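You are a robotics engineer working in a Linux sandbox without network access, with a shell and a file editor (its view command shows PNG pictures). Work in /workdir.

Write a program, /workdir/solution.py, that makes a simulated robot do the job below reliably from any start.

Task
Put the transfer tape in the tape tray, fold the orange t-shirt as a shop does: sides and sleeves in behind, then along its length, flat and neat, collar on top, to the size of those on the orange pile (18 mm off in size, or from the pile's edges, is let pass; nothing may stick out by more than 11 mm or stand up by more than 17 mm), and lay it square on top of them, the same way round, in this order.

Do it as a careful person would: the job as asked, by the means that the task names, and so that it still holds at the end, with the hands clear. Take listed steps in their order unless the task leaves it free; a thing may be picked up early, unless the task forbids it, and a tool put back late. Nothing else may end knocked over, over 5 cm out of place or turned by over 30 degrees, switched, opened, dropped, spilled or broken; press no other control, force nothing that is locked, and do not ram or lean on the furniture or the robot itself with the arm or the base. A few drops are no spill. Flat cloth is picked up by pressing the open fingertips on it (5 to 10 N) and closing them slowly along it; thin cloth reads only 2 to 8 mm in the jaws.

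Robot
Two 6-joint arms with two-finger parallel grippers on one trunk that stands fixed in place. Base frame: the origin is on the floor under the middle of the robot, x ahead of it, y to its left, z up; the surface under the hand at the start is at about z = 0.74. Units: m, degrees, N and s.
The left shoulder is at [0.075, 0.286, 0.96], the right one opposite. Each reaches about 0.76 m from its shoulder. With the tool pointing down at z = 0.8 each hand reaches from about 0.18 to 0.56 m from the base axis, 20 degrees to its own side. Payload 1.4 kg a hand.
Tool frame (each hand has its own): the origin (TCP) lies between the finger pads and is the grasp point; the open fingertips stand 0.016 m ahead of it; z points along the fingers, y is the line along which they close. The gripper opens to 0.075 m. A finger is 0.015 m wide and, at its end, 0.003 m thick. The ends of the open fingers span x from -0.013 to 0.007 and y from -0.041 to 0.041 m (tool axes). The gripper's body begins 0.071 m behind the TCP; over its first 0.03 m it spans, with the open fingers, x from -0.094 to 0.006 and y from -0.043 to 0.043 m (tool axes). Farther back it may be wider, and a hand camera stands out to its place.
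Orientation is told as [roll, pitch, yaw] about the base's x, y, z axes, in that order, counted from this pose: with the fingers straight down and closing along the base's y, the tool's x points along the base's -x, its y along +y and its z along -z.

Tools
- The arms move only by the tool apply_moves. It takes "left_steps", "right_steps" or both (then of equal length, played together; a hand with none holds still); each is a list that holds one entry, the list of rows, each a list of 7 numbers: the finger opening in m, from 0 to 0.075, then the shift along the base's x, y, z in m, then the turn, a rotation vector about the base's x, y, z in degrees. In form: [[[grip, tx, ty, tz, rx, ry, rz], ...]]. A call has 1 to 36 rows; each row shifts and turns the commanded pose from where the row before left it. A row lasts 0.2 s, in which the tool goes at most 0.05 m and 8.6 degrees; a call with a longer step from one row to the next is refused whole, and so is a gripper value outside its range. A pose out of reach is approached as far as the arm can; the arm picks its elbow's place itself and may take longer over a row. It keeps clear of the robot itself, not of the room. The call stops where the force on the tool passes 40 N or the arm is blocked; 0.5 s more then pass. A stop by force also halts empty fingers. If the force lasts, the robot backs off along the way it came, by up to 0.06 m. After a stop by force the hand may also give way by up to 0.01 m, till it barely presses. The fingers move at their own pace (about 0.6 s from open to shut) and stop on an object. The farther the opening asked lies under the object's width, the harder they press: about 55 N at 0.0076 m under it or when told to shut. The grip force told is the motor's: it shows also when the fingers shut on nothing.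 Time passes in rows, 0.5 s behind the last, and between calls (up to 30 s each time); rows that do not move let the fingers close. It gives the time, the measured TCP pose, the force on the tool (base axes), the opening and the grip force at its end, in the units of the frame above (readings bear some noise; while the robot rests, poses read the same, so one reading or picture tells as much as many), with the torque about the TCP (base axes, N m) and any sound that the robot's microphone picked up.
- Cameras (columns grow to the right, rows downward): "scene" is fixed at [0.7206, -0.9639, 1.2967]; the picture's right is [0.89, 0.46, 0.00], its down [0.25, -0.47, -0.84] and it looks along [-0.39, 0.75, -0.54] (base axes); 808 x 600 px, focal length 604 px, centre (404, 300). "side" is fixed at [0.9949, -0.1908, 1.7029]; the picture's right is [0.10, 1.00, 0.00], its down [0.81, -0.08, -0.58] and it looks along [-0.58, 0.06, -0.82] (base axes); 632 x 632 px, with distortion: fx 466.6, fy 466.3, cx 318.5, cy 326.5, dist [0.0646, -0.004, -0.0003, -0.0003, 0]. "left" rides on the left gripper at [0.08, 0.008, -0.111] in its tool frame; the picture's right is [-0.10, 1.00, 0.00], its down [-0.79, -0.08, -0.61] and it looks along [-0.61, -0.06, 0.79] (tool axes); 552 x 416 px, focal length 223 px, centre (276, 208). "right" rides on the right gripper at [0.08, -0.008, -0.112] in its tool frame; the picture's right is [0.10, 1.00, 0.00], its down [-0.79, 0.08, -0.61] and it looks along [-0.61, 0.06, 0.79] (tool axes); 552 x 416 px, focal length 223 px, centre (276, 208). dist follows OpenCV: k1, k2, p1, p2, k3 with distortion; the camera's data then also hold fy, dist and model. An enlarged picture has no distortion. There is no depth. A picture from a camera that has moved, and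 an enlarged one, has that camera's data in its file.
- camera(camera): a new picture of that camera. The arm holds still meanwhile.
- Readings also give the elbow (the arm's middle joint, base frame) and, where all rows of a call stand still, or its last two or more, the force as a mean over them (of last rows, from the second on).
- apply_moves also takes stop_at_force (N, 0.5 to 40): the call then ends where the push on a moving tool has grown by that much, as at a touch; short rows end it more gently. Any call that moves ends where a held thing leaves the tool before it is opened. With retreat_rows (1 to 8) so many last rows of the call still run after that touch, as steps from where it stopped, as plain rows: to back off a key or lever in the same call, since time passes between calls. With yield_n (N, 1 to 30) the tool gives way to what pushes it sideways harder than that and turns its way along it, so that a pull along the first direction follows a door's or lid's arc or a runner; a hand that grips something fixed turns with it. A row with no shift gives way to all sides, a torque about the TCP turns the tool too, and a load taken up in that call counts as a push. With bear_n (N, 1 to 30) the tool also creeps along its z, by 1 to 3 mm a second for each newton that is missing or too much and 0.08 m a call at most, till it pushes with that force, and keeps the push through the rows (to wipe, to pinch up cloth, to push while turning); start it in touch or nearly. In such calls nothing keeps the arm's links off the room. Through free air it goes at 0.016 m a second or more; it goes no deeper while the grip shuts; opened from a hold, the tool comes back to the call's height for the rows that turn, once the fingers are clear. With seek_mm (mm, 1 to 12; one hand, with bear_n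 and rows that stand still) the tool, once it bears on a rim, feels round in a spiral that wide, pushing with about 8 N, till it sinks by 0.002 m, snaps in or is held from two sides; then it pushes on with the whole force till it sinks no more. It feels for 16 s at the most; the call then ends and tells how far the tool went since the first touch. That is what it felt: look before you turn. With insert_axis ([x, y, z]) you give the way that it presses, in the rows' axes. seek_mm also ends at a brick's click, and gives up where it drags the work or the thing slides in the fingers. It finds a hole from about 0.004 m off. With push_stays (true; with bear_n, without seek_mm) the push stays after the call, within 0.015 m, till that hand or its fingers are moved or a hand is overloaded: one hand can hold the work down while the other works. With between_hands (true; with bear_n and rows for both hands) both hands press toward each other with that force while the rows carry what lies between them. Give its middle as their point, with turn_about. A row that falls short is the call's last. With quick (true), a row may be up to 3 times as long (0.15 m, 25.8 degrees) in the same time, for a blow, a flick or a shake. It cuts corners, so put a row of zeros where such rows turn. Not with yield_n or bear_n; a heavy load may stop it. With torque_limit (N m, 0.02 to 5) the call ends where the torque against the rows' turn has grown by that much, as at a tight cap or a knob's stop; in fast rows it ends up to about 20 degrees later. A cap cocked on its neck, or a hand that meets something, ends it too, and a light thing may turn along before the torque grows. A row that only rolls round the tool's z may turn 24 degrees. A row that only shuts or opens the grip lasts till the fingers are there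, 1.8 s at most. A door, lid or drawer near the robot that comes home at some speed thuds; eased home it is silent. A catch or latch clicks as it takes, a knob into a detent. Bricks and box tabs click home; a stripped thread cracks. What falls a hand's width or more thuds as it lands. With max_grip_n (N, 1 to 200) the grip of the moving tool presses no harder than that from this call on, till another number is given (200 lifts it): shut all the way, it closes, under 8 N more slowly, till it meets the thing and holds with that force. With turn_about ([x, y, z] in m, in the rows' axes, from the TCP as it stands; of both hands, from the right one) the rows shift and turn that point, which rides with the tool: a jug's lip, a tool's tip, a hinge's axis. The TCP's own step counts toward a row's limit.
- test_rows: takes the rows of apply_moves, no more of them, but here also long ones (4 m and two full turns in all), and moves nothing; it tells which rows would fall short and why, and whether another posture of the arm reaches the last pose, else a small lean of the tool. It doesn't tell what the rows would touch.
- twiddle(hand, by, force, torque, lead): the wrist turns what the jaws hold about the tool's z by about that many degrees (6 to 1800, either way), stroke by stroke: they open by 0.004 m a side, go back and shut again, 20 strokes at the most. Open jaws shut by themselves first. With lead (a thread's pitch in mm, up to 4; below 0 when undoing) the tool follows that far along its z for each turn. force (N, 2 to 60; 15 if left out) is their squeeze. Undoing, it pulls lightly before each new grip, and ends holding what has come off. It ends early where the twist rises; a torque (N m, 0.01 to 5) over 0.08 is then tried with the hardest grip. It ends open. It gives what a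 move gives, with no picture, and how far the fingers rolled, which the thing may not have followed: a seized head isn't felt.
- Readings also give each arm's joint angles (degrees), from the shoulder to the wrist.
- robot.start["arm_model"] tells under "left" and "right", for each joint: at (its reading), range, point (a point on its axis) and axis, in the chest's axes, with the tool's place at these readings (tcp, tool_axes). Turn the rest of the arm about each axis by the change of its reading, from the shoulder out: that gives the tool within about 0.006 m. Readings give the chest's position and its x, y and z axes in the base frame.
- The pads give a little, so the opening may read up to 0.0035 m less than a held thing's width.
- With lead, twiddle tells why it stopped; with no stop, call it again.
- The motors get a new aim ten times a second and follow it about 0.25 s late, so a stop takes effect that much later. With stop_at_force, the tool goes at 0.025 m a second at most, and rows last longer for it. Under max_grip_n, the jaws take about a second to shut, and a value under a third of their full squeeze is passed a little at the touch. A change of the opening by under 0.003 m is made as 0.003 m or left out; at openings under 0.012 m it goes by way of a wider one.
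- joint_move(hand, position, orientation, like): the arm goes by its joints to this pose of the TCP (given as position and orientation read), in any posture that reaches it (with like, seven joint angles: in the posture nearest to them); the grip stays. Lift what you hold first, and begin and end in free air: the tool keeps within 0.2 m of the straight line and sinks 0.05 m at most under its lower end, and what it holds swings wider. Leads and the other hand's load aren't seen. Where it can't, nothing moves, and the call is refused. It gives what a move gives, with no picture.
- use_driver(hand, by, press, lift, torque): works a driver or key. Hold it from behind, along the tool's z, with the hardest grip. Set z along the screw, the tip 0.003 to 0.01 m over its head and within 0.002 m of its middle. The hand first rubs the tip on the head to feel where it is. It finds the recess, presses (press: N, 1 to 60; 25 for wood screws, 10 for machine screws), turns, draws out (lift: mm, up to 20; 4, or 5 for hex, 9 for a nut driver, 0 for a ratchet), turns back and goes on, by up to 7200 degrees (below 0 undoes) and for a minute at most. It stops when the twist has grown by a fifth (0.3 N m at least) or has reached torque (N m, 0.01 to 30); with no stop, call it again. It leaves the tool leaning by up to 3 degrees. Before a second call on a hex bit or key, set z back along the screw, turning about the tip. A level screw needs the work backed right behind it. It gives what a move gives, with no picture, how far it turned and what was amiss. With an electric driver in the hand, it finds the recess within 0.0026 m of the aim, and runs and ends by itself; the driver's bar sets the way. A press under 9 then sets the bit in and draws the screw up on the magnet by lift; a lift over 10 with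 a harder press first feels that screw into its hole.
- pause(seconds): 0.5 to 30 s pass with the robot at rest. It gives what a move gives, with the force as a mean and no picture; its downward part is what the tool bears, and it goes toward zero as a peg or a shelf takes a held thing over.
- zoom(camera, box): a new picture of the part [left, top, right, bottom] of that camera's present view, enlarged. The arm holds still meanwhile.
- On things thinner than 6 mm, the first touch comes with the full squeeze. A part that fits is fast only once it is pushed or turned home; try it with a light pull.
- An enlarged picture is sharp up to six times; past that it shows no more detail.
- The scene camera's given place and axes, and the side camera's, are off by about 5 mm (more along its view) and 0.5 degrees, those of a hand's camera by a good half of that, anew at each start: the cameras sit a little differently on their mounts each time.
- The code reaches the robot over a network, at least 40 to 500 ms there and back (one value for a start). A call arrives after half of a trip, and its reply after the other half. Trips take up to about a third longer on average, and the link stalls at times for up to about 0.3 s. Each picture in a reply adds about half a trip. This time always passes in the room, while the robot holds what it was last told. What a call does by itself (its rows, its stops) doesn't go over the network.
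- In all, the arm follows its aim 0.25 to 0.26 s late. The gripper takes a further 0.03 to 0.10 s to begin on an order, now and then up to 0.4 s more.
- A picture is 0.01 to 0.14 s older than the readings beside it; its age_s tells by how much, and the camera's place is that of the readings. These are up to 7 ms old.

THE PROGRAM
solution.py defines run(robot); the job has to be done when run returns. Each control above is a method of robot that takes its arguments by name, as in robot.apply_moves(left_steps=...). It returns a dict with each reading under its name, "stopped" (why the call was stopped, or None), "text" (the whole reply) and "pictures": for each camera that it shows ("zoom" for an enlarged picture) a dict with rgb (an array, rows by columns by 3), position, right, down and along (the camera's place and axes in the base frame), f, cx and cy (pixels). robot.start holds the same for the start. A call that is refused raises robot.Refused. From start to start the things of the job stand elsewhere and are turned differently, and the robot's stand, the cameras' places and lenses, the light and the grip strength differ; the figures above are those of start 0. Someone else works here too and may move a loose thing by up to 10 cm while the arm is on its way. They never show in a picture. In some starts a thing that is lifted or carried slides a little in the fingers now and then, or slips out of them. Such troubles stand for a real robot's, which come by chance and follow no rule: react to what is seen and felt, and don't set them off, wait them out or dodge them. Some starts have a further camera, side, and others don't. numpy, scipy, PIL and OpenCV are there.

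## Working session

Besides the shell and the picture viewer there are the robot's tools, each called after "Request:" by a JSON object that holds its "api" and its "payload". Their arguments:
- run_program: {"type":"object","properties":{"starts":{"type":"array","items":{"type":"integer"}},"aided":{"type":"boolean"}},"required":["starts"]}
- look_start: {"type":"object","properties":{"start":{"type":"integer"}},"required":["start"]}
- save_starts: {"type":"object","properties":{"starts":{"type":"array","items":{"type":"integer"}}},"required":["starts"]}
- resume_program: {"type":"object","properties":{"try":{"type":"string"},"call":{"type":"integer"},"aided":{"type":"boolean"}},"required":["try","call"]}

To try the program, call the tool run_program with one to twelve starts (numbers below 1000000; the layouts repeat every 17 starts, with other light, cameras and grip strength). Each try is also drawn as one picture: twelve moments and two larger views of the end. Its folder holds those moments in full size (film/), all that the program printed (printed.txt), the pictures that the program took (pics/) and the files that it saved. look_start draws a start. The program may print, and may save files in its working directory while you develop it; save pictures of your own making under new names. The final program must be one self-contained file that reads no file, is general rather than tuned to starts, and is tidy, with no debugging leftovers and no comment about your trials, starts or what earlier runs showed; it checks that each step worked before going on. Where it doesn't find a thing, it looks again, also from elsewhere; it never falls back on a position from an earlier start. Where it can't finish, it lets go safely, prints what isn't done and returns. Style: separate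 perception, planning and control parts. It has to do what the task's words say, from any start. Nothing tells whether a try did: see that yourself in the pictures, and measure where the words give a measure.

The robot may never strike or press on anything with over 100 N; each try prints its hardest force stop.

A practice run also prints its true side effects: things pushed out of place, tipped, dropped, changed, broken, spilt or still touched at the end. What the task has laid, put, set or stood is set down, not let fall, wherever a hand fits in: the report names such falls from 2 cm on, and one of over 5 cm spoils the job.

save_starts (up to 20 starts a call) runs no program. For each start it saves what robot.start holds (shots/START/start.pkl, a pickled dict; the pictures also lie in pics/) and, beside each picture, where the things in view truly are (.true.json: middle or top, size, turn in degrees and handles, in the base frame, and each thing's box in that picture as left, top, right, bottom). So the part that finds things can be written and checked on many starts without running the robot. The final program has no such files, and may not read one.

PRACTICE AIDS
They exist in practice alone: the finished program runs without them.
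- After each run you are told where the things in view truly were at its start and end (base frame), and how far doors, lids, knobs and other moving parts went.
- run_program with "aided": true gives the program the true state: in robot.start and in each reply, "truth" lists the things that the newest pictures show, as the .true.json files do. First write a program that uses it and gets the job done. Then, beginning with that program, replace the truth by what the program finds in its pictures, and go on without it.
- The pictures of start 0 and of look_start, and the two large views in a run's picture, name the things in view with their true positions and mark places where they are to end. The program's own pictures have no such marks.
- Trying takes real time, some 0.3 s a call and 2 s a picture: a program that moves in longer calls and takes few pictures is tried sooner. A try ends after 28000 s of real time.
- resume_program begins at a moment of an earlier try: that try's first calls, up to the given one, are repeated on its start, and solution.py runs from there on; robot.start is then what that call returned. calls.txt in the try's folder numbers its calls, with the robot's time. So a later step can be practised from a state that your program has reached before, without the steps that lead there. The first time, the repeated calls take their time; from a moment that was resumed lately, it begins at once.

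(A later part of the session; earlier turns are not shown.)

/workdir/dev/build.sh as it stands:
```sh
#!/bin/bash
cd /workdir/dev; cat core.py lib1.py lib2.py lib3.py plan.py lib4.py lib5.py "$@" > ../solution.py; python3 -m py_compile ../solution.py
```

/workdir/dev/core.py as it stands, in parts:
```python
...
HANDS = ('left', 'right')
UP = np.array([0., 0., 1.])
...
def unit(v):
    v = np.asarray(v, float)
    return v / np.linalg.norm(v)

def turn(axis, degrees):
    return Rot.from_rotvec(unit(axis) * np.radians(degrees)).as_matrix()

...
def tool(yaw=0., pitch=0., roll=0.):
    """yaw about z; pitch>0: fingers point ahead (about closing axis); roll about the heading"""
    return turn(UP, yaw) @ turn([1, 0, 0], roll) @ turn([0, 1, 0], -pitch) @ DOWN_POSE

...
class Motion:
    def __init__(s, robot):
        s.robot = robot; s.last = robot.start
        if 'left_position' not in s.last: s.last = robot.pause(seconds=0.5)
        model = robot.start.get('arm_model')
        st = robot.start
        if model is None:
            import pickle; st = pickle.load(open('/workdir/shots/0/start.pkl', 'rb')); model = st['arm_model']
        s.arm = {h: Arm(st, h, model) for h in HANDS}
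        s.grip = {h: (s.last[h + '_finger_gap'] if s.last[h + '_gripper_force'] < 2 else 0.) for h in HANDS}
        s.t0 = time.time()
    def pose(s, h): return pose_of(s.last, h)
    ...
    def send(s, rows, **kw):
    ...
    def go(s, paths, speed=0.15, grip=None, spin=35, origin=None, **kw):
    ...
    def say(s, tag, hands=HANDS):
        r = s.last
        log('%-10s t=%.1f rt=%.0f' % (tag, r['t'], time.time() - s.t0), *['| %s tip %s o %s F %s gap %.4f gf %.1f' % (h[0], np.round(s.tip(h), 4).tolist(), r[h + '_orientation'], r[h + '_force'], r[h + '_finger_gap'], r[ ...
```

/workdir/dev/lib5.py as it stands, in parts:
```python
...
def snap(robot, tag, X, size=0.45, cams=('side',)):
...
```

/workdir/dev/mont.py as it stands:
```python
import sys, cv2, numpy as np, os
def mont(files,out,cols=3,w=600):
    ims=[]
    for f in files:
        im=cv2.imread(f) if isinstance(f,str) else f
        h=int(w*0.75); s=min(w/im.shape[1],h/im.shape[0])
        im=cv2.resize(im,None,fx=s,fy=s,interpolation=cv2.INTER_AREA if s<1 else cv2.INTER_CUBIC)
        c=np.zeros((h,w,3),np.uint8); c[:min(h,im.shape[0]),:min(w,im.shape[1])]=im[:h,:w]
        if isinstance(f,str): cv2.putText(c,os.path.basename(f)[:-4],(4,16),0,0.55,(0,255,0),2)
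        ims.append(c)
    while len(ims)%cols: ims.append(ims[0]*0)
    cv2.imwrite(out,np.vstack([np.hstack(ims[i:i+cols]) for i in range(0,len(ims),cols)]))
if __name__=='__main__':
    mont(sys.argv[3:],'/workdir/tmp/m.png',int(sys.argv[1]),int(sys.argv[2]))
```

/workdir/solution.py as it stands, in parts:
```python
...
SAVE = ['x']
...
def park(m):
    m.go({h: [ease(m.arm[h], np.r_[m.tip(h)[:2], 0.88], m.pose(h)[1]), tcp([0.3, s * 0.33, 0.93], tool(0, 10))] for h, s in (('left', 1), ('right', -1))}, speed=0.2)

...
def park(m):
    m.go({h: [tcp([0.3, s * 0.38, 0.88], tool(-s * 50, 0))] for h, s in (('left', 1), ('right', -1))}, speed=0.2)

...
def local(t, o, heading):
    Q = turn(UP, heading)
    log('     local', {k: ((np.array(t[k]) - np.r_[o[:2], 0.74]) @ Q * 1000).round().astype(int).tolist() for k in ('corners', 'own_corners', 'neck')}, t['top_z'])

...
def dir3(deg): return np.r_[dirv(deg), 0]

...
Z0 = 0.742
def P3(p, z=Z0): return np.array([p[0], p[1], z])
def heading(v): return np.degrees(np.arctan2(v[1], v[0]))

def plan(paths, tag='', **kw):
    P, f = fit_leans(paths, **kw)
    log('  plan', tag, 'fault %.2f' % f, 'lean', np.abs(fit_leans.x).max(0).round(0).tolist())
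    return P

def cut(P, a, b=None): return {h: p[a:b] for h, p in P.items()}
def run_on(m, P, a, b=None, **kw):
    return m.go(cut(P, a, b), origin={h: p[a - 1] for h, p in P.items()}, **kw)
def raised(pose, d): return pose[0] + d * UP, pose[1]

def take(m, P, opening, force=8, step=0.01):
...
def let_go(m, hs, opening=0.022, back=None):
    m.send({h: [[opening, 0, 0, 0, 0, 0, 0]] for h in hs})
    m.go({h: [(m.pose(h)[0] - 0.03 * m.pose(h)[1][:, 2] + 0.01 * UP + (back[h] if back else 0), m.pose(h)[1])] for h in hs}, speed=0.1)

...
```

```bash
cd /workdir; for s in 7 3 14 24 0 12 58; do echo == $s; grep -E "^\{|from near|closed|STOP|NOTE|local|plan|hang" runs/018_start$s/log.txt | cut -c1-250; done; python3 dev/mont.py 5 390 $(for s in 7 3 14 24 0; do ls runs/018_start$s/z0[1-5]*; done)
```

```text
== 7
{} {}
   NOTE ['left hand out of reach, approached as far as the arm can: row 1 (row 1: joint 4 at its end (1 is at the shoulder); short by 0.018 m and 0.0 degrees)']
  plan spin fault 0.02 lean [11.0, 15.0, 0.0, 3.0, 5.0, 0.0]
  plan flip fault 0.12 lean [15.0, 57.0, 3.0, 9.0, 56.0, 3.0]
closed     t=28.7 rt=164 | l tip [0.4852, 0.1911, 0.7419] o [0.5, -1.8, -89.6] F [0.0, -0.3, 5.7] gap 0.0038 gf 21.1 | r tip [0.4892, -0.1991, 0.7404] o [-0.6, -0.7, 90.7] F [0.0, -0.2, 4.7] gap 0.0038 gf 17.3
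hang       t=33.1 rt=203 | l tip [0.6786, 0.1651, 1.1302] o [57.9, -9.8, -99.0] F [2.8, -0.2, 1.1] gap 0.0034 gf 20.8 | r tip [0.6772, -0.2252, 1.1234] o [-55.4, -5.1, 95.7] F [-0.2, 0.0, -0.6] gap 0.0038 gf 16.9
     local {'corners': [[355, -165, 3], [265, 223, 2], [-8, 214, 15], [2, -242, 19]], 'own_corners': [[69, 221, 8], [265, 223, 2], [355, -165, 3], [168, -166, 10]], 'neck': [88, -252, 2]} 0.766
from near fold: hem 0.273 sleeve 0.355 neck 0.086
  plan over fault 0.00 lean [0.0, 0.0, 0.0, 0.0, 0.0, 0.0]
closed     t=49.3 rt=303 | l tip [0.5145, 0.1666, 0.7422] o [0.2, 0.5, -88.7] F [-1.3, -0.2, 4.3] gap 0.0027 gf 52.4 | r tip [0.6021, -0.2076, 0.7457] o [0.4, -20.1, 1.2] F [-0.9, 0.6, 3.8] gap 0.0023 gf 51.8
     local {'corners': [[183, -11, 3], [205, 459, 13], [10, 465, 14], [7, -2, 19]], 'own_corners': [[88, 467, 8], [144, 460, 14], [126, 51, 26], [168, 78, 16]], 'neck': [94, -13, 2]} 0.772
== 3
{'bow': 0.1} {'arch': 0.8}
  plan spin fault 0.02 lean [6.0, 9.0, 0.0, 8.0, 11.0, 0.0]
  plan flip fault 0.11 lean [4.0, 55.0, 3.0, 20.0, 58.0, 3.0]
closed     t=33.0 rt=190 | l tip [0.492, 0.2906, 0.7379] o [0.3, -0.5, -88.6] F [-1.2, 0.4, 5.2] gap 0.0029 gf 21.3 | r tip [0.5012, -0.0992, 0.7413] o [-0.3, -2.8, 91.6] F [-1.0, -0.7, 5.1] gap 0.0038 gf 18.6
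hang       t=37.6 rt=230 | l tip [0.6801, 0.2737, 1.1271] o [54.5, -1.4, -93.6] F [3.8, -0.8, 2.1] gap 0.0027 gf 20.9 | r tip [0.6788, -0.1203, 1.1249] o [-59.9, -13.5, 101.2] F [-0.9, 0.0, -2.0] gap 0.0035 gf 16.7
     local {'corners': [[360, -148, 3], [257, 238, 10], [-8, 231, 17], [-3, -236, 11]], 'own_corners': [[69, 237, 8], [249, 238, 2], [360, -148, 3], [166, -147, 7]], 'neck': [88, -244, 2]} 0.761
from near fold: hem 0.257 sleeve 0.364 neck 0.091
  plan over fault 0.00 lean [0.0, 0.0, 0.0, 0.0, 0.0, 0.0]
closed     t=55.5 rt=324 | l tip [0.4983, 0.287, 0.7375] o [-0.1, 0.6, -89.5] F [-0.6, 0.4, 5.5] gap 0.0000 gf 44.4 | r tip [0.6101, -0.0838, 0.7412] o [1.3, -30.2, -0.3] F [-0.5, -2.0, 2.9] gap 0.0020 gf 58.1
   NOTE ["right hand out of reach, approached as far as the arm can: row 2 (row 2: the arm would meet the robot's body; short by 0.012 m and 0.0 degrees)"]
     local {'corners': [[186, -5, 7], [270, 417, 12], [11, 468, 16], [13, -2, 11]], 'own_corners': [[88, 469, 8], [268, 418, 2], [112, 84, 39], [179, 90, 9]], 'neck': [103, -7, 2]} 0.779
== 14
{'bow': -0.08} {'hemaxis': 'y'}
  plan spin fault 0.02 lean [3.0, 2.0, 1.0, 6.0, 12.0, 0.0]
  plan flip fault 0.12 lean [4.0, 55.0, 3.0, 20.0, 58.0, 3.0]
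closed     t=31.3 rt=178 | l tip [0.4782, 0.2963, 0.7411] o [0.4, -0.5, -86.7] F [-0.8, 0.4, 6.0] gap 0.0035 gf 14.8 | r tip [0.5003, -0.0941, 0.7416] o [-0.5, -2.4, 93.4] F [-0.6, 0.3, 5.6] gap 0.0038 gf 18.4
hang       t=35.5 rt=212 | l tip [0.6777, 0.2751, 1.1259] o [54.4, -1.7, -94.1] F [-1.6, -0.7, -1.8] gap 0.0029 gf 12.2 | r tip [0.6813, -0.1202, 1.121] o [-59.9, -14.1, 101.0] F [-2.7, 0.0, -2.1] gap 0.0035 gf 17.5
     local {'corners': [[349, -136, 8], [264, 236, 10], [-14, 227, 6], [4, -234, 22]], 'own_corners': [[68, 237, 7], [258, 236, 2], [346, -137, 1], [170, -147, 10]], 'neck': [93, -240, 2]} 0.769
from near fold: hem 0.272 sleeve 0.346 neck 0.089
  plan over fault 0.00 lean [0.0, 0.0, 0.0, 0.0, 0.0, 0.0]
closed     t=57.1 rt=354 | l tip [0.5086, 0.2832, 0.7421] o [0.1, -0.1, 2.4] F [-1.3, 0.1, 4.9] gap 0.0000 gf 44.6 | r tip [0.593, -0.0738, 0.7433] o [0.4, -27.1, 2.1] F [-1.6, 0.0, 3.6] gap 0.0026 gf 58.2
     local {'corners': [[171, -8, 7], [281, 423, 11], [7, 462, 6], [7, -1, 21]], 'own_corners': [[90, 462, 8], [275, 424, 2], [136, 74, 29], [171, 85, 12]], 'neck': [95, -10, 2]} 0.783
== 24
{'speed': 0.24} {'endpitch': 15}
  plan spin fault 0.02 lean [11.0, 15.0, 0.0, 3.0, 5.0, 0.0]
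  plan flip fault 0.12 lean [15.0, 57.0, 3.0, 9.0, 56.0, 3.0]
closed     t=28.4 rt=137 | l tip [0.4825, 0.1923, 0.7421] o [0.5, -2.2, -88.6] F [-2.6, 0.2, 5.2] gap 0.0029 gf 52.1 | r tip [0.4894, -0.1994, 0.7406] o [-0.3, -0.7, 91.3] F [-0.6, 0.2, 2.9] gap 0.0029 gf 52.2
hang       t=33.2 rt=184 | l tip [0.6789, 0.1683, 1.1279] o [57.9, -10.0, -98.5] F [-0.1, 0.1, -0.6] gap 0.0029 gf 51.8 | r tip [0.6802, -0.2225, 1.1251] o [-55.6, -4.6, 95.6] F [3.0, 0.8, 0.0] gap 0.0029 gf 52.4
     local {'corners': [[363, -157, 2], [265, 227, 2], [-5, 219, 18], [8, -247, 4]], 'own_corners': [[72, 225, 9], [265, 227, 2], [363, -157, 2], [170, -162, 11]], 'neck': [93, -251, 2]} 0.76
from near fold: hem 0.270 sleeve 0.357 neck 0.085
  plan over fault 0.00 lean [0.0, 0.0, 0.0, 0.0, 0.0, 0.0]
closed     t=50.0 rt=278 | l tip [0.5153, 0.1718, 0.7424] o [0.2, 0.0, -88.4] F [0.5, -0.2, 6.2] gap 0.0023 gf 50.0 | r tip [0.6095, -0.1994, 0.7461] o [0.2, -22.6, 1.6] F [-1.7, -0.4, 2.8] gap 0.0017 gf 52.3
     local {'corners': [[186, -4, 6], [206, 468, 4], [12, 474, 16], [7, 0, 5]], 'own_corners': [[90, 475, 10], [133, 468, 16], [121, 69, 29], [171, 83, 8]], 'neck': [93, -6, 2]} 0.775
== 0
{'endlean': 20} {'opening': 0.018, 'inset': 0.008}
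  plan spin fault 0.02 lean [8.0, 11.0, 1.0, 3.0, 6.0, 0.0]
  plan flip fault 0.12 lean [13.0, 56.0, 3.0, 10.0, 56.0, 3.0]
closed     t=32.4 rt=185 | l tip [0.4808, 0.1954, 0.7399] o [0.3, -2.1, -87.1] F [-0.6, 0.8, 4.9] gap 0.0039 gf 18.2 | r tip [0.5009, -0.1948, 0.7411] o [-0.6, -0.9, 93.1] F [-1.1, 0.7, 4.9] gap 0.0037 gf 17.1
hang       t=36.8 rt=225 | l tip [0.6766, 0.184, 1.1253] o [56.7, -8.1, -98.1] F [-3.2, 0.1, -1.6] gap 0.0037 gf 17.3 | r tip [0.6784, -0.2087, 1.1238] o [-56.1, -5.9, 96.4] F [-3.7, -0.4, -1.5] gap 0.0034 gf 15.7
     local {'corners': [[357, -148, 2], [263, 234, 4], [-12, 226, 10], [6, -237, 9]], 'own_corners': [[67, 234, 12], [263, 234, 4], [357, -148, 2], [162, -153, 6]], 'neck': [91, -242, 2]} 0.762
from near fold: hem 0.275 sleeve 0.354 neck 0.085
  plan over fault 0.00 lean [0.0, 0.0, 0.0, 0.0, 0.0, 0.0]
closed     t=58.1 rt=343 | l tip [0.5179, 0.198, 0.7398] o [0.4, 0.1, -87.9] F [-1.8, 0.6, 3.3] gap 0.0019 gf 54.6 | r tip [0.6111, -0.1745, 0.7425] o [0.5, -24.0, 2.0] F [-0.9, -0.8, 4.0] gap 0.0020 gf 13.3
     local {'corners': [[193, -4, 4], [213, 461, 7], [6, 467, 10], [6, -2, 9]], 'own_corners': [[85, 469, 13], [152, 463, 11], [116, 82, 42], [164, 79, 5]], 'neck': [91, -10, 2]} 0.782
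== 12
{'hangx': 0.65} {'arch': 0.3}
  plan spin fault 0.03 lean [13.0, 19.0, 1.0, 5.0, 8.0, 0.0]
   NOTE ["left hand out of reach, approached as far as the arm can: row 2 (row 2: the arm would meet the robot's body; short by 0.007 m and 0.0 degrees)"]
  plan flip fault 7.20 lean [11.0, 51.0, 7.0, 13.0, 52.0, 3.0]
   NOTE ['left hand out of reach, approached as far as the arm can: row 6 (row 6: joint 6 at its end (1 is at the shoulder); short by 0.01 m and 1.0 degrees)']
closed     t=30.4 rt=174 | l tip [0.7413, 0.1275, 0.7931] o [30.5, 36.1, -122.2] F [-2.4, 1.4, 9.8] gap 0.0000 gf 41.2 | r tip [0.4962, -0.1855, 0.7404] o [-0.2, -6.1, 54.0] F [-0.8, -0.3, 1.9] gap 0.0017 gf 54.3
hang       t=35.2 rt=212 | l tip [0.6243, 0.2235, 1.0542] o [46.9, -9.2, -101.4] F [0.0, -0.1, 0.2] gap 0.0000 gf 41.7 | r tip [0.6498, -0.1704, 1.122] o [-51.8, -9.0, 97.7] F [3.5, 0.9, 0.9] gap 0.0017 gf 53.2
   NOTE ['stopped in row 21 (left hand): the force on the tool passed its limit at 51 N (the readings are from after the stop); the commanded pose is now the measured one']
STOPPED stopped in row 21 (left hand): the force on the tool passed its limit at 51 N (the readings are from after the stop); the commanded pose is now the measured one
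     local {'corners': [[451, -34, 12], [163, -3, 2], [56, -227, 20], [364, -234, 9]], 'own_corners': [[451, -34, 12], [163, -3, 2], [373, -214, 1], [165, -204, 6]], 'neck': [110, -237, 2]} 0.806
from near fold: hem 0.273 sleeve 0.280 neck 0.053
  plan over fault 8.98 lean [15.0, 43.0, 31.0, 0.0, 0.0, 0.0]
   NOTE ['left hand out of reach, approached as far as the arm can: row 14 (row 14: joint 6 at its end (1 is at the shoulder); short by 0.013 m and 0.0 degrees)']
   NOTE ['left hand out of reach, approached as far as the arm can: row 3 (row 3: joint 6 at its end (1 is at the shoulder); short by 0.011 m and 1.0 degrees)']
closed     t=54.8 rt=303 | l tip [0.6821, -0.0161, 0.7635] o [29.8, 31.5, -137.3] F [3.2, -2.4, 0.1] gap 0.0000 gf 41.4 | r tip [0.6175, -0.1933, 0.7532] o [0.4, -24.4, -25.7] F [-1.5, -0.6, -0.5] gap 0.0031 gf 53.8
     local {'corners': [[308, 302, 10], [51, 274, 2], [-48, 41, 28], [113, 1, 2]], 'own_corners': [[279, 335, 12], [-1, 251, 2], [221, 164, 15], [87, 70, 5]], 'neck': [55, 15, 2]} 0.806
== 58
{'us': (0.04, 0.465)} {'opening': 0.035, 'inset': 0.017}
  plan spin fault 0.02 lean [11.0, 15.0, 0.0, 3.0, 5.0, 0.0]
  plan flip fault 0.12 lean [13.0, 57.0, 3.0, 7.0, 55.0, 3.0]
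closed     t=34.1 rt=177 | l tip [0.4766, 0.2115, 0.7396] o [-0.7, -1.2, -89.6] F [-0.6, -0.4, 5.3] gap 0.0012 gf 2.0 | r tip [0.485, -0.2149, 0.7403] o [-0.9, -0.6, 90.4] F [-0.4, -0.4, 4.2] gap 0.0036 gf 16.1
hang       t=38.7 rt=214 | l tip [0.6817, 0.1826, 1.1322] o [58.5, -8.2, -97.8] F [-2.8, 1.1, -2.0] gap 0.0009 gf 0.1 | r tip [0.6789, -0.2464, 1.1242] o [-55.0, -2.9, 94.7] F [2.3, 1.2, 0.3] gap 0.0036 gf 16.0
     local {'corners': [[402, -103, 3], [305, -8, 6], [4, -193, 18], [24, -272, 2]], 'own_corners': [[402, -103, 3], [161, -175, 2], [338, -205, 3], [166, -240, 17]], 'neck': [84, -265, 2]} 0.793
from near fold: hem 0.408 sleeve 0.321 neck 0.060
  plan over fault 15.96 lean [47.0, 46.0, 32.0, 10.0, 10.0, 4.0]
   NOTE ['left hand out of reach, approached as far as the arm can: row 13 (row 13: the arm is stretched; short by 0.025 m and 2.0 degrees)']
   NOTE ['left hand out of reach, approached as far as the arm can: row 1 (row 1: the arm is stretched; short by 0.006 m and 0.0 degrees)']
closed     t=60.0 rt=295 | l tip [0.6371, -0.1476, 0.7796] o [5.3, -57.9, -47.0] F [-0.6, -0.2, 0.0] gap 0.0000 gf 40.0 | r tip [0.5738, -0.2554, 0.7732] o [0.8, -22.9, 10.2] F [0.8, -0.6, 0.2] gap 0.0000 gf 40.5
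   NOTE ['stopped in row 7 (left hand): the arm was blocked (arm near the other arm); the commanded pose is now the measured one']
STOPPED stopped in row 7 (left hand): the arm was blocked (arm near the other arm); the commanded pose is now the measured one
   NOTE ['left hand out of reach, approached as far as the arm can: row 1 (row 1: joint 3 at its end (1 is at the shoulder); short by 0.01 m and 0.0 degrees)']
   NOTE ['left hand out of reach, approached as far as the arm can: row 1 (row 1: the arm is stretched; short by 0.01 m and 0.0 degrees)']
     local {'corners': [[408, 71, 3], [337, 187, 6], [0, 81, 18], [0, 0, 2]], 'own_corners': [[408, 71, 3], [157, 60, 2], [321, -12, 1], [146, -4, 17]], 'neck': [60, -8, 2]} 0.793
```

View /workdir/tmp/m.png

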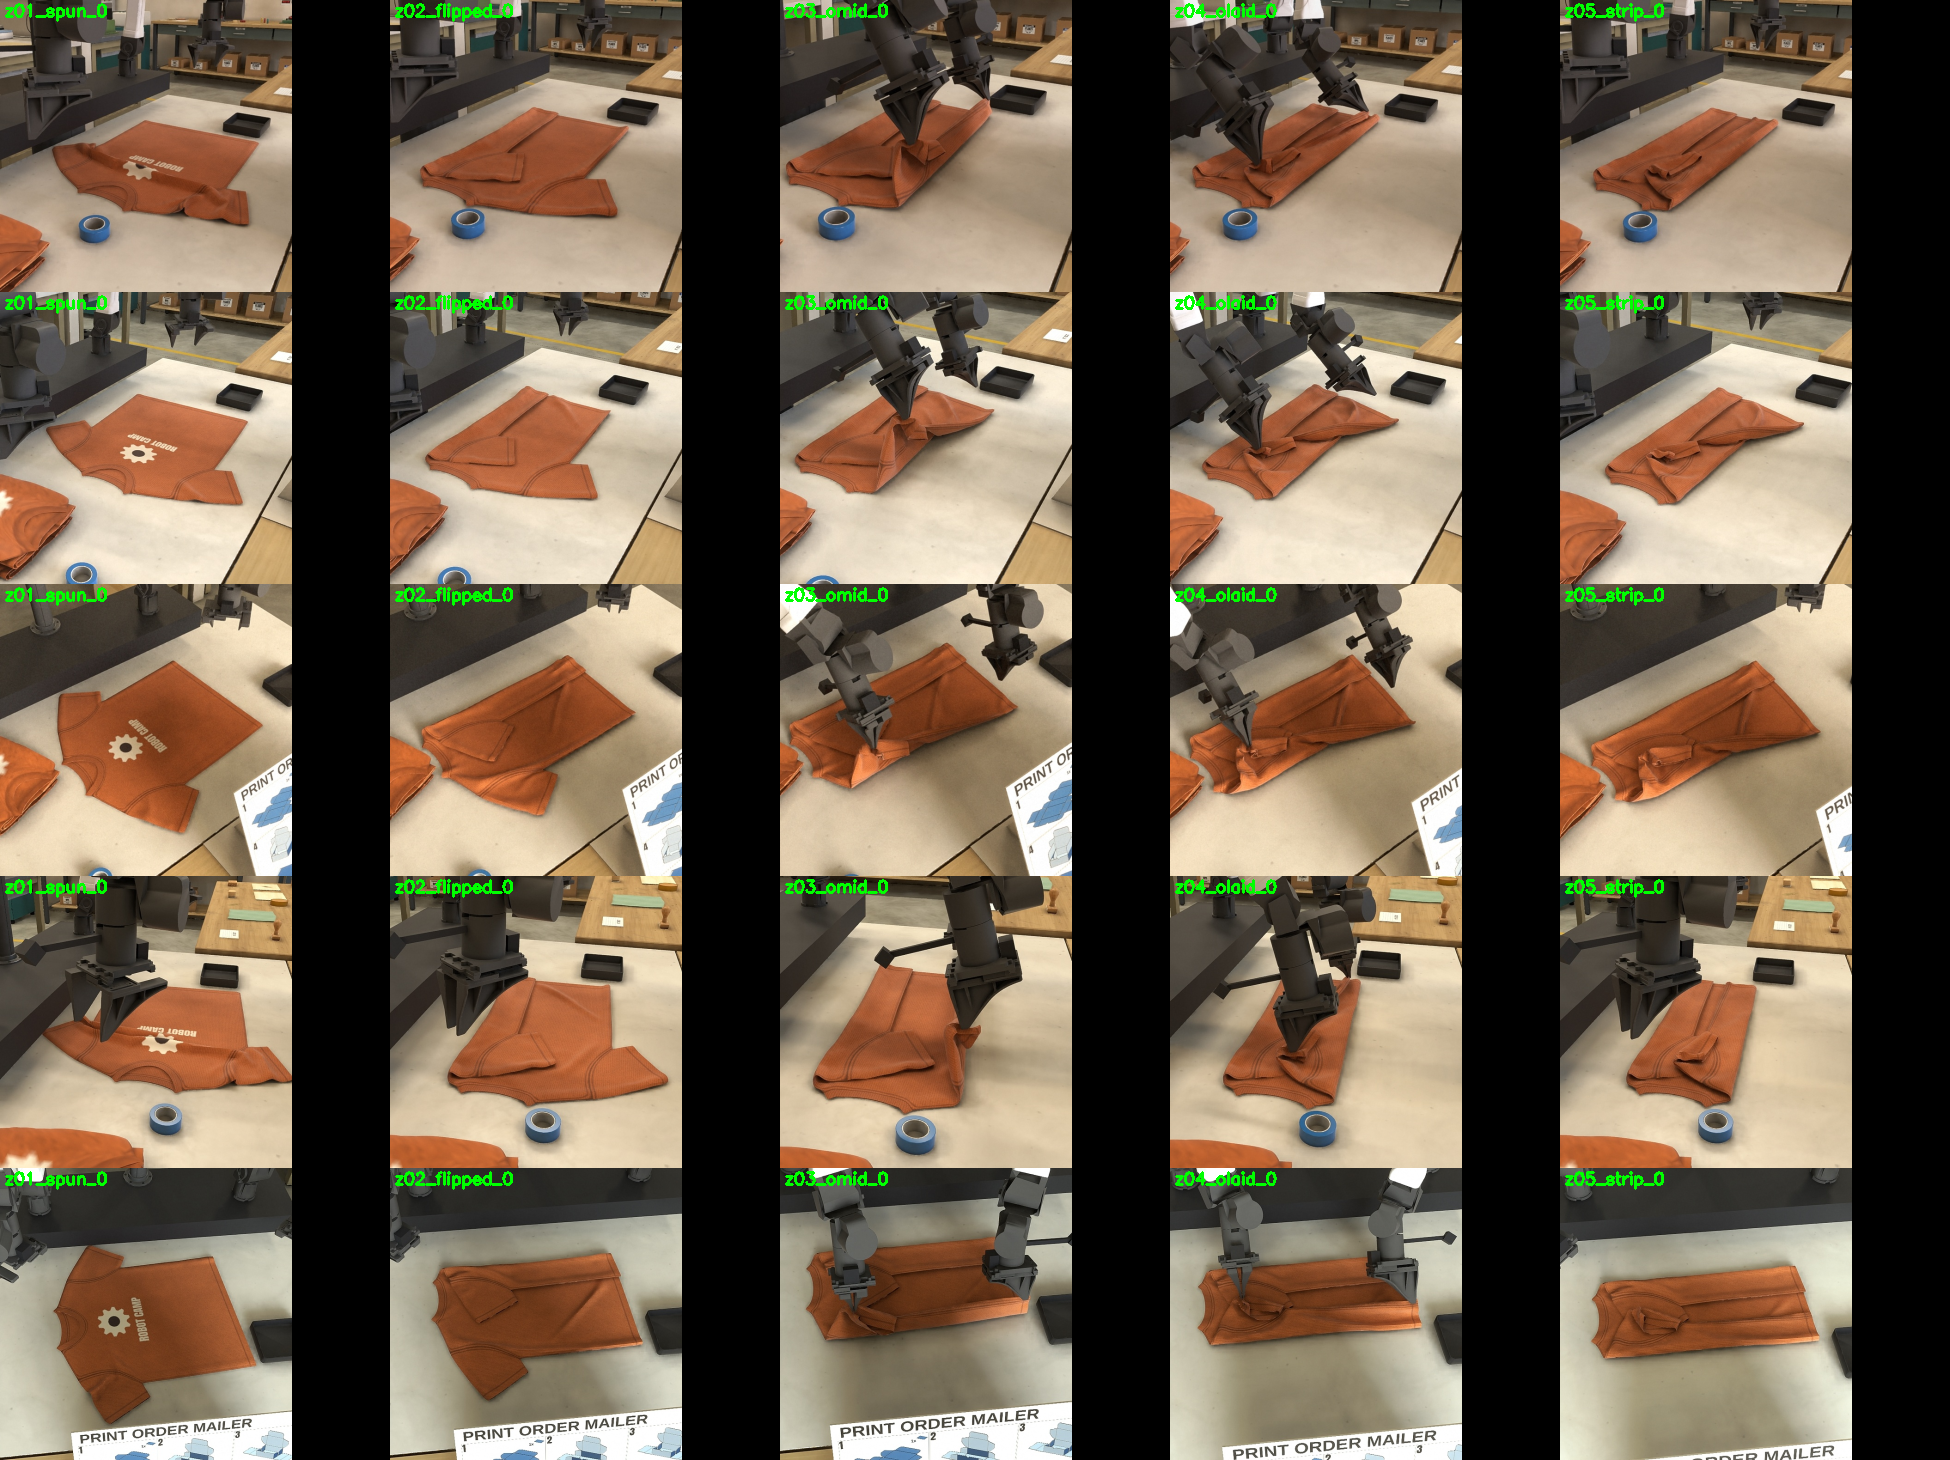

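```bash
cd /workdir; python3 - <<'EOF'
import cv2,sys
sys.path.insert(0,'dev')
from mont import mont
ims=[]
for s in (7,24,0):
    for k in ('z02_flipped','z03_omid','z04_olaid','z05_strip'):
        im=cv2.imread(f'runs/018_start{s}/{k}_0.jpg'); h,w=im.shape[:2]
        ims.append(im[int(.28*h):int(.85*h),int(0.0*w):int(.78*w)])
print(h,w)
mont(ims,'tmp/m.png',4,490)
EOF
```

```text
632 632
```

View /workdir/tmp/m.png

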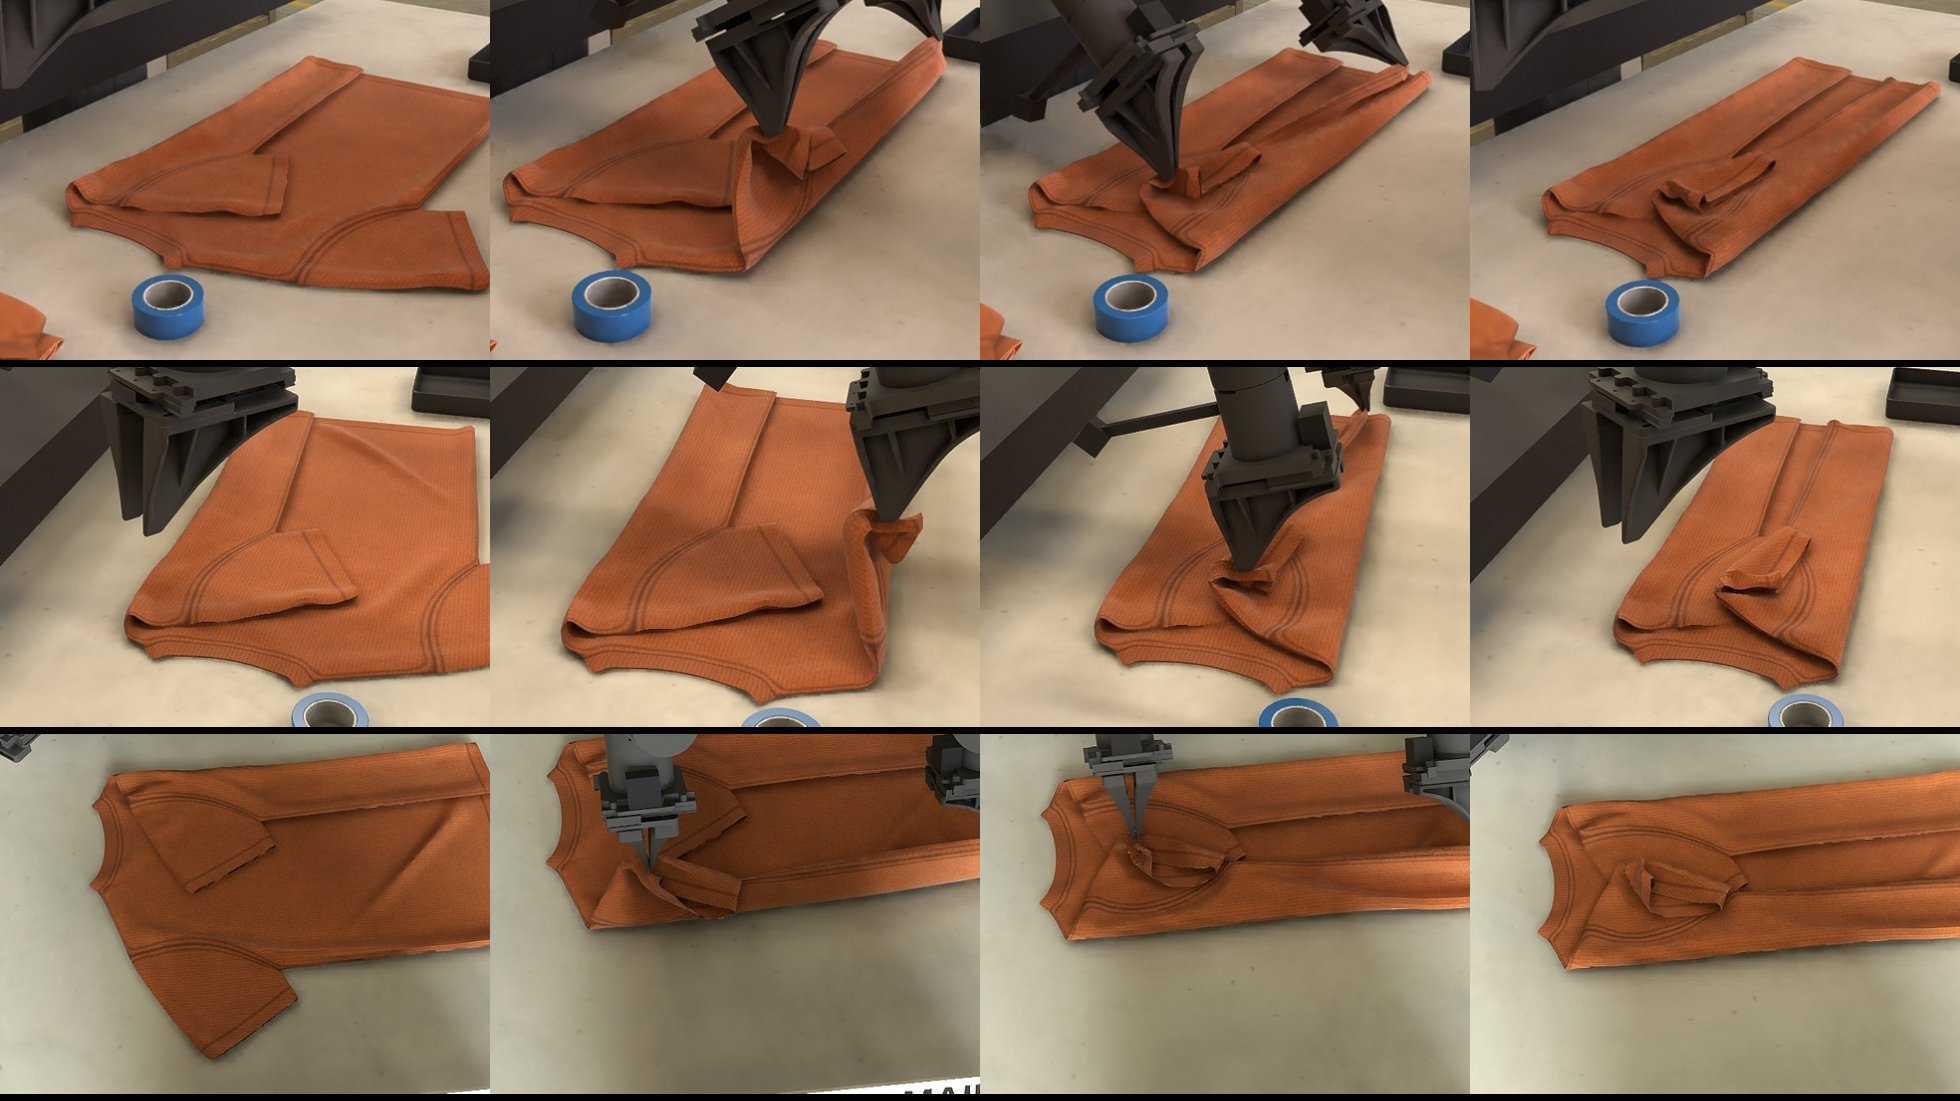

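```bash
cd /workdir/dev; sed -i "s/s.grip = {h: (s.last\[h + '_finger_gap'\] if/s.grip = {h: (min(0.075, s.last[h + '_finger_gap']) if/" core.py
cat >> lib5.py <<'EOF'

def strip_of(t):
    n = P3(t['neck']); c = np.array([P3(k) for k in t['corners']])
    o = np.argsort(np.linalg.norm(c - n, axis=1)); top, hem = c[o[:2]], c[o[2:]]
    u = unit(hem.mean(0) - top.mean(0)); v = np.cross(UP, u)
    top = top[np.argsort(-top @ v)]; hem = hem[np.argsort(-hem @ v)]
    return dict(left=top[0], right=top[1]), dict(left=hem[0], right=hem[1]), u, v

def slide(m, contacts, pivot, angle, goal, yaw0, opening=0.07, n=7, force=4):
    fs = np.linspace(0, 1, n); hs = list(contacts)
    P = plan({h: [(pivot + f * (P3(goal) - pivot) + turn(UP, f * angle) @ (contacts[h] - pivot), tool(yaw0[h] + f * angle)) for f in fs] for h in hs}, 'slide', level=range(n))
    m.go({h: [raised(P[h][0], 0.08), raised(P[h][0], 0.03)] for h in hs}, speed=[0.25, 0.1], grip={h: opening for h in hs}, spin=42)
    m.go({h: [raised(P[h][0], 0.01)] for h in hs}, speed=0.06)
    m.send({h: [[opening, 0, 0, 0, 0, 0, 0]] * 5 for h in hs}, bear_n=force, insert_axis=[0, 0, -1]); m.say('bear')
    run_on(m, P, 1, speed=0.09, bear_n=force, insert_axis=[0, 0, -1]); m.say('turned')
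    m.go({h: [(m.pose(h)[0] - 0.05 * m.pose(h)[1][:, 2], m.pose(h)[1])] for h in hs}, speed=0.15)
    park(m)

def handpics(robot, tag, hs=HANDS):
    for h in hs: cv2.imwrite('z%02d_%s_%s.jpg' % (len(SAVE), tag, h), robot.camera(camera=h)['pictures'][h]['rgb'][:, :, ::-1])
    SAVE.append(tag)

def collar_paths(top, hem, u, v, fold_at, diag=15, inset=(0.018, 0.012), endlean=20, H=0.225, over=0.0):
    S = dict(left=1, right=-1); paths = {}; th = heading(u)
    for h in HANDS:
        a = top[h] + inset[0] * u - S[h] * inset[1] * v
        g = a + fold_at * u + H * UP; e = g + (H + over) * u - (H - 0.022) * UP
        pts = [a + f * (g - a) for f in (0, 0.1, 0.4, 0.7, 1)] + [g + f * (e - g) + 0.08 * f * (1 - f) * (u + UP) for f in (0.25, 0.5, 0.75, 1)]
        lean = np.interp(range(9), [0, 4, 8], [0, 0, endlean])
        paths[h] = [(p, turn(v, l) @ tool(th - 90 - S[h] * diag)) for p, l in zip(pts, lean)]
    return paths

def collar_fold(m, robot, t, fold_at=0.0, opening=0.03, **kw):
    top, hem, u, v = strip_of(t)
    P = plan(collar_paths(top, hem, u, v, fold_at, **kw), 'collar', level=[0])
    c = (top['left'] + top['right']) / 2 + fold_at * u
    take(m, P, opening); handpics(robot, 'cpinch')
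    m.go(cut(P, 1, 2), speed=0.1); m.say('lifted')
    m.go(cut(P, 2, 5), speed=0.14); m.say('top')
    snap(robot, 'ctop', c + 0.1 * u + 0.1 * UP, 0.42, ('scene', 'side'))
    run_on(m, P, 5, 7, speed=0.12)
    snap(robot, 'cmid', c + 0.1 * u + 0.05 * UP, 0.4)
    run_on(m, P, 7, speed=0.12); m.say('laid')
    snap(robot, 'claid', c + 0.12 * u, 0.35)
    let_go(m, HANDS); park(m)
    return c, heading(u)
EOF
cat > e15.py <<'EOF'
def run(robot):
    m = Motion(robot)
    t = snap(robot, 'strip', [0.37, 0, Z0], 0.5)
    top, hem, u, v = strip_of(t); c = (top['left'] + top['right']) / 2
    th = 40
    slide(m, dict(right=c + 0.04 * u, left=c + 0.40 * u), c, th - heading(u), (0.33, -0.06), dict(right=0, left=0))
    t = snap(robot, 'spun2', [0.5, 0.1, Z0], 0.5)
    c, a = collar_fold(m, robot, t, fold_at=-0.02)
    t = snap(robot, 'packet', c + 0.12 * dir3(a), 0.33, ('scene', 'side')); local(t, c, a)
EOF
./build.sh e15.py; cd /workdir; python3 - <<'EOF'
import solution as S, numpy as np
S.log=print
for th,c,fa in ((40,(0.33,-0.06),-0.02),(30,(0.31,-0.03),-0.02),(0,(0.28,0),0),(55,(0.34,-0.05),-0.04)):
    u=S.dir3(th); v=S.dir3(th+90); c=S.P3(c)
    top=dict(left=c+0.105*v,right=c-0.105*v)
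    for diag in (0,20):
        P=S.plan(S.collar_paths(top,None,u,v,fa,diag=diag),'%d %d'%(th,diag),level=[0])
        for h in P: print('   ',h,[(np.round(np.degrees(np.arcsin(P[h][k][1][:,2]@u))),np.round(np.degrees(np.arcsin(P[h][k][1][:,2]@v)))) for k in (0,4,8)].__repr__().replace('np.float64',''))
EOF
```

```text
  plan 40 0 fault 0.04 lean [11.0, 8.0, 0.0, 23.0, 30.0, 1.0]
    left [((-0.0), (-13.0)), ((-2.0), (-12.0)), ((-22.0), (-6.0))]
    right [((0.0), (1.0)), ((7.0), (4.0)), ((17.0), (-2.0))]
  plan 40 20 fault 0.04 lean [10.0, 4.0, 0.0, 21.0, 34.0, 1.0]
    left [((-4.0), (-10.0)), ((-3.0), (-7.0)), ((-22.0), (-3.0))]
    right [((-0.0), (1.0)), ((9.0), (1.0)), ((20.0), (-5.0))]
  plan 30 0 fault 0.04 lean [11.0, 6.0, 0.0, 19.0, 27.0, 1.0]
    left [((-0.0), (-12.0)), ((-2.0), (-10.0)), ((-21.0), (-5.0))]
    right [((0.0), (2.0)), ((6.0), (5.0)), ((13.0), (4.0))]
  plan 30 20 fault 0.04 lean [9.0, 2.0, 0.0, 18.0, 31.0, 1.0]
    left [((-3.0), (-9.0)), ((-3.0), (-5.0)), ((-21.0), (-2.0))]
    right [((-1.0), (2.0)), ((7.0), (2.0)), ((16.0), (0.0))]
  plan 0 0 fault 0.06 lean [9.0, 17.0, 0.0, 15.0, 11.0, 6.0]
    left [((-0.0), (-2.0)), ((1.0), (-4.0)), ((-3.0), (-9.0))]
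    right [((-2.0), (15.0)), ((-5.0), (13.0)), ((-9.0), (7.0))]
  plan 0 20 fault 0.02 lean [8.0, 14.0, 0.0, 6.0, 15.0, 1.0]
    left [((-1.0), (-4.0)), ((0.0), (-3.0)), ((-6.0), (-7.0))]
    right [((-2.0), (6.0)), ((3.0), (5.0)), ((-5.0), (6.0))]
  plan 55 0 fault 0.04 lean [9.0, 9.0, 2.0, 28.0, 28.0, 0.0]
    left [((-0.0), (-12.0)), ((-1.0), (-12.0)), ((-24.0), (-7.0))]
    right [((0.0), (2.0)), ((7.0), (4.0)), ((19.0), (-6.0))]
  plan 55 20 fault 0.04 lean [9.0, 7.0, 0.0, 27.0, 32.0, 1.0]
    left [((-4.0), (-11.0)), ((-3.0), (-8.0)), ((-22.0), (-4.0))]
    right [((-0.0), (1.0)), ((9.0), (-0.0)), ((20.0), (-11.0))]
```

Request:
{"api": "resume_program", "payload": {"try": "018_start24", "call": 32, "aided": true}}

```text
start 24: the program ran to its end; ended at 112 s after 29 calls; force stops 0; side effects: none; picture: runs/019_start24/film.png
truly, at the start (base frame, m): transfer tape middle [0.439, -0.358, 0.75], turned -157.0 degrees; tape tray top [0.5, 0.3, 0.744], turned -90.0 degrees; orange t-shirt middle [0.418, -0.103, 0.742], its own corners (two of the hem, then the upper outer ends) [[0.674, -0.29, 0.742], [0.681, 0.074, 0.743], [0.297, 0.174, 0.743], [0.286, -0.375, 0.743]], the middle of its top edge [0.194, -0.099, 0.742], 100% lying open; tape tray middle [0.5, 0.3, 0.754], turned -90.0 degrees; folded orange t-shirt middle [0.32, -0.545, 0.771], turned -82.0 degrees; folded orange t-shirt middle [0.322, -0.548, 0.75], turned -85.0 degrees
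truly, at the end (base frame, m): transfer tape middle [0.44, -0.359, 0.75], turned -157.0 degrees; tape tray top [0.503, 0.305, 0.744], turned -87.0 degrees; orange t-shirt middle [0.475, 0.056, 0.754], its own corners (two of the hem, then the upper outer ends) [[0.573, 0.156, 0.752], [0.598, 0.117, 0.756], [0.546, -0.007, 0.75], [0.508, 0.019, 0.767]], the middle of its top edge [0.501, 0.076, 0.772], 27% lying open; folded orange t-shirt middle [0.32, -0.545, 0.771], turned -82.0 degrees; folded orange t-shirt middle [0.322, -0.548, 0.75], turned -85.0 degrees; tape tray middle [0.503, 0.305, 0.754], turned -87.0 degrees
```

```bash
cd /workdir; d=$(ls -d runs/* | tail -1); cut -c1-260 $d/log.txt; python3 dev/mont.py 4 480 $d/z*.jpg
```

```text
  PIC strip {'corners': [[0.454, -0.29, 0.746], [0.461, 0.183, 0.744], [0.267, 0.183, 0.756], [0.275, -0.291, 0.745]], 'own_corners': [[0.345, 0.186, 0.75], [0.388, 0.181, 0.756], [0.387, -0.219, 0.769], [0.437, -0.203, 0.748]], 'neck': [0.361, -0.294, 0.742],
  plan slide fault 0.05 lean [0.0, 0.0, 0.0, 20.0, 19.0, 2.0]
bear       t=67.6 rt=25 | l tip [0.3635, 0.1086, 0.7426] o [0.2, -2.2, 0.0] F [-0.8, 0.1, 2.5] gap 0.0701 gf 0.1 | r tip [0.3635, -0.2509, 0.7479] o [-0.1, -0.1, -0.1] F [0.9, -1.1, 4.4] gap 0.0702 gf 0.0
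turned     t=72.1 rt=53 | l tip [0.6373, 0.1935, 0.7435] o [0.3, -28.7, -47.7] F [-4.5, 1.3, 3.1] gap 0.0701 gf 0.1 | r tip [0.3629, -0.0347, 0.7499] o [0.5, 0.1, -50.3] F [-2.1, -2.1, 5.0] gap 0.0701 gf 0.0
  PIC spun2 {'corners': [[0.741, 0.189, 0.745], [0.593, 0.296, 0.744], [0.28, 0.003, 0.752], [0.397, -0.134, 0.745]], 'own_corners': [[0.666, 0.266, 0.745], [0.697, 0.232, 0.755], [0.398, -0.039, 0.756], [0.45, -0.065, 0.748]], 'neck': [0.334, -0.067, 0.742], 
  plan collar fault 0.04 lean [15.0, 8.0, 0.0, 25.0, 31.0, 1.0]
over       t=82.8 rt=76 | l tip [0.2993, 0.0063, 0.7488] o [-0.1, -16.5, -61.9] F [-1.5, 1.4, 0.9] gap 0.0302 gf 0.0 | r tip [0.4026, -0.1125, 0.7511] o [0.1, 7.1, -31.2] F [0.2, 0.3, 0.5] gap 0.0303 gf 0.1
bear       t=84.7 rt=89 | l tip [0.302, 0.0045, 0.746] o [0.0, -17.0, -61.7] F [-1.5, 2.2, 5.6] gap 0.0302 gf 0.1 | r tip [0.4033, -0.1123, 0.7459] o [0.2, 7.1, -31.2] F [0.0, -0.5, 6.3] gap 0.0302 gf 0.1
closed     t=90.8 rt=135 | l tip [0.3065, 0.0015, 0.746] o [0.7, -17.6, -62.0] F [-0.9, 0.5, 6.2] gap 0.0032 gf 51.7 | r tip [0.4058, -0.1089, 0.7454] o [1.1, 7.4, -31.2] F [0.7, -1.0, 5.8] gap 0.0035 gf 13.7
lifted     t=92.5 rt=150 | l tip [0.2975, 0.0107, 0.75] o [-0.4, -14.3, -62.0] F [0.1, -0.2, -0.3] gap 0.0031 gf 51.9 | r tip [0.3958, -0.1145, 0.7493] o [1.9, 8.1, -31.4] F [1.5, 0.8, -0.5] gap 0.0035 gf 12.9
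top        t=95.1 rt=165 | l tip [0.289, -0.0063, 0.9692] o [-1.1, -12.3, -62.0] F [-1.7, 1.6, -1.2] gap 0.0031 gf 52.4 | r tip [0.3845, -0.1297, 0.9661] o [10.4, 8.5, -30.5] F [-1.4, 0.7, -1.1] gap 0.0034 gf 13.0
  PIC ctop {'corners': [[0.639, 0.066, 0.742], [0.523, 0.214, 0.749], [0.267, -0.039, 0.959], [0.371, -0.143, 0.958]], 'own_corners': [[0.575, 0.154, 0.748], [0.598, 0.117, 0.756], [0.415, -0.04, 0.85], [0.395, -0.106, 0.903]], 'neck': [0.313, -0.081, 0.962], 
  PIC cmid {'corners': [[0.639, 0.066, 0.742], [0.52, 0.215, 0.747], [0.325, 0.057, 0.773], [0.444, -0.089, 0.75]], 'own_corners': [[0.573, 0.156, 0.753], [0.598, 0.117, 0.756], [0.538, -0.019, 0.76], [0.475, -0.017, 0.807]], 'neck': [0.411, 0.01, 0.889], 'top
laid       t=100.9 rt=202 | l tip [0.4521, 0.1435, 0.772] o [-21.6, -12.2, -60.4] F [-2.2, -0.3, 1.0] gap 0.0030 gf 52.7 | r tip [0.5499, 0.0249, 0.7723] o [19.4, -7.2, -33.3] F [-3.6, -1.9, 1.1] gap 0.0034 gf 13.3
  PIC claid {'corners': [[0.639, 0.066, 0.742], [0.521, 0.215, 0.747], [0.338, 0.07, 0.761], [0.454, -0.081, 0.751]], 'own_corners': [[0.574, 0.156, 0.752], [0.598, 0.118, 0.756], [0.546, -0.007, 0.75], [0.509, 0.019, 0.764]], 'neck': [0.479, 0.068, 0.772], 't
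  PIC packet {'corners': [[0.638, 0.066, 0.742], [0.52, 0.215, 0.747], [0.337, 0.069, 0.761], [0.454, -0.081, 0.749]], 'own_corners': [[0.573, 0.156, 0.752], [0.598, 0.117, 0.756], [0.546, -0.007, 0.75], [0.508, 0.019, 0.767]], 'neck': [0.501, 0.076, 0.772], '
     local {'corners': [[328, -109, 2], [344, 80, 7], [111, 99, 21], [94, -90, 9]], 'own_corners': [[343, 1, 12], [334, -44, 16], [211, -99, 10], [201, -54, 27]], 'neck': [235, -8, 32]} 0.812
```

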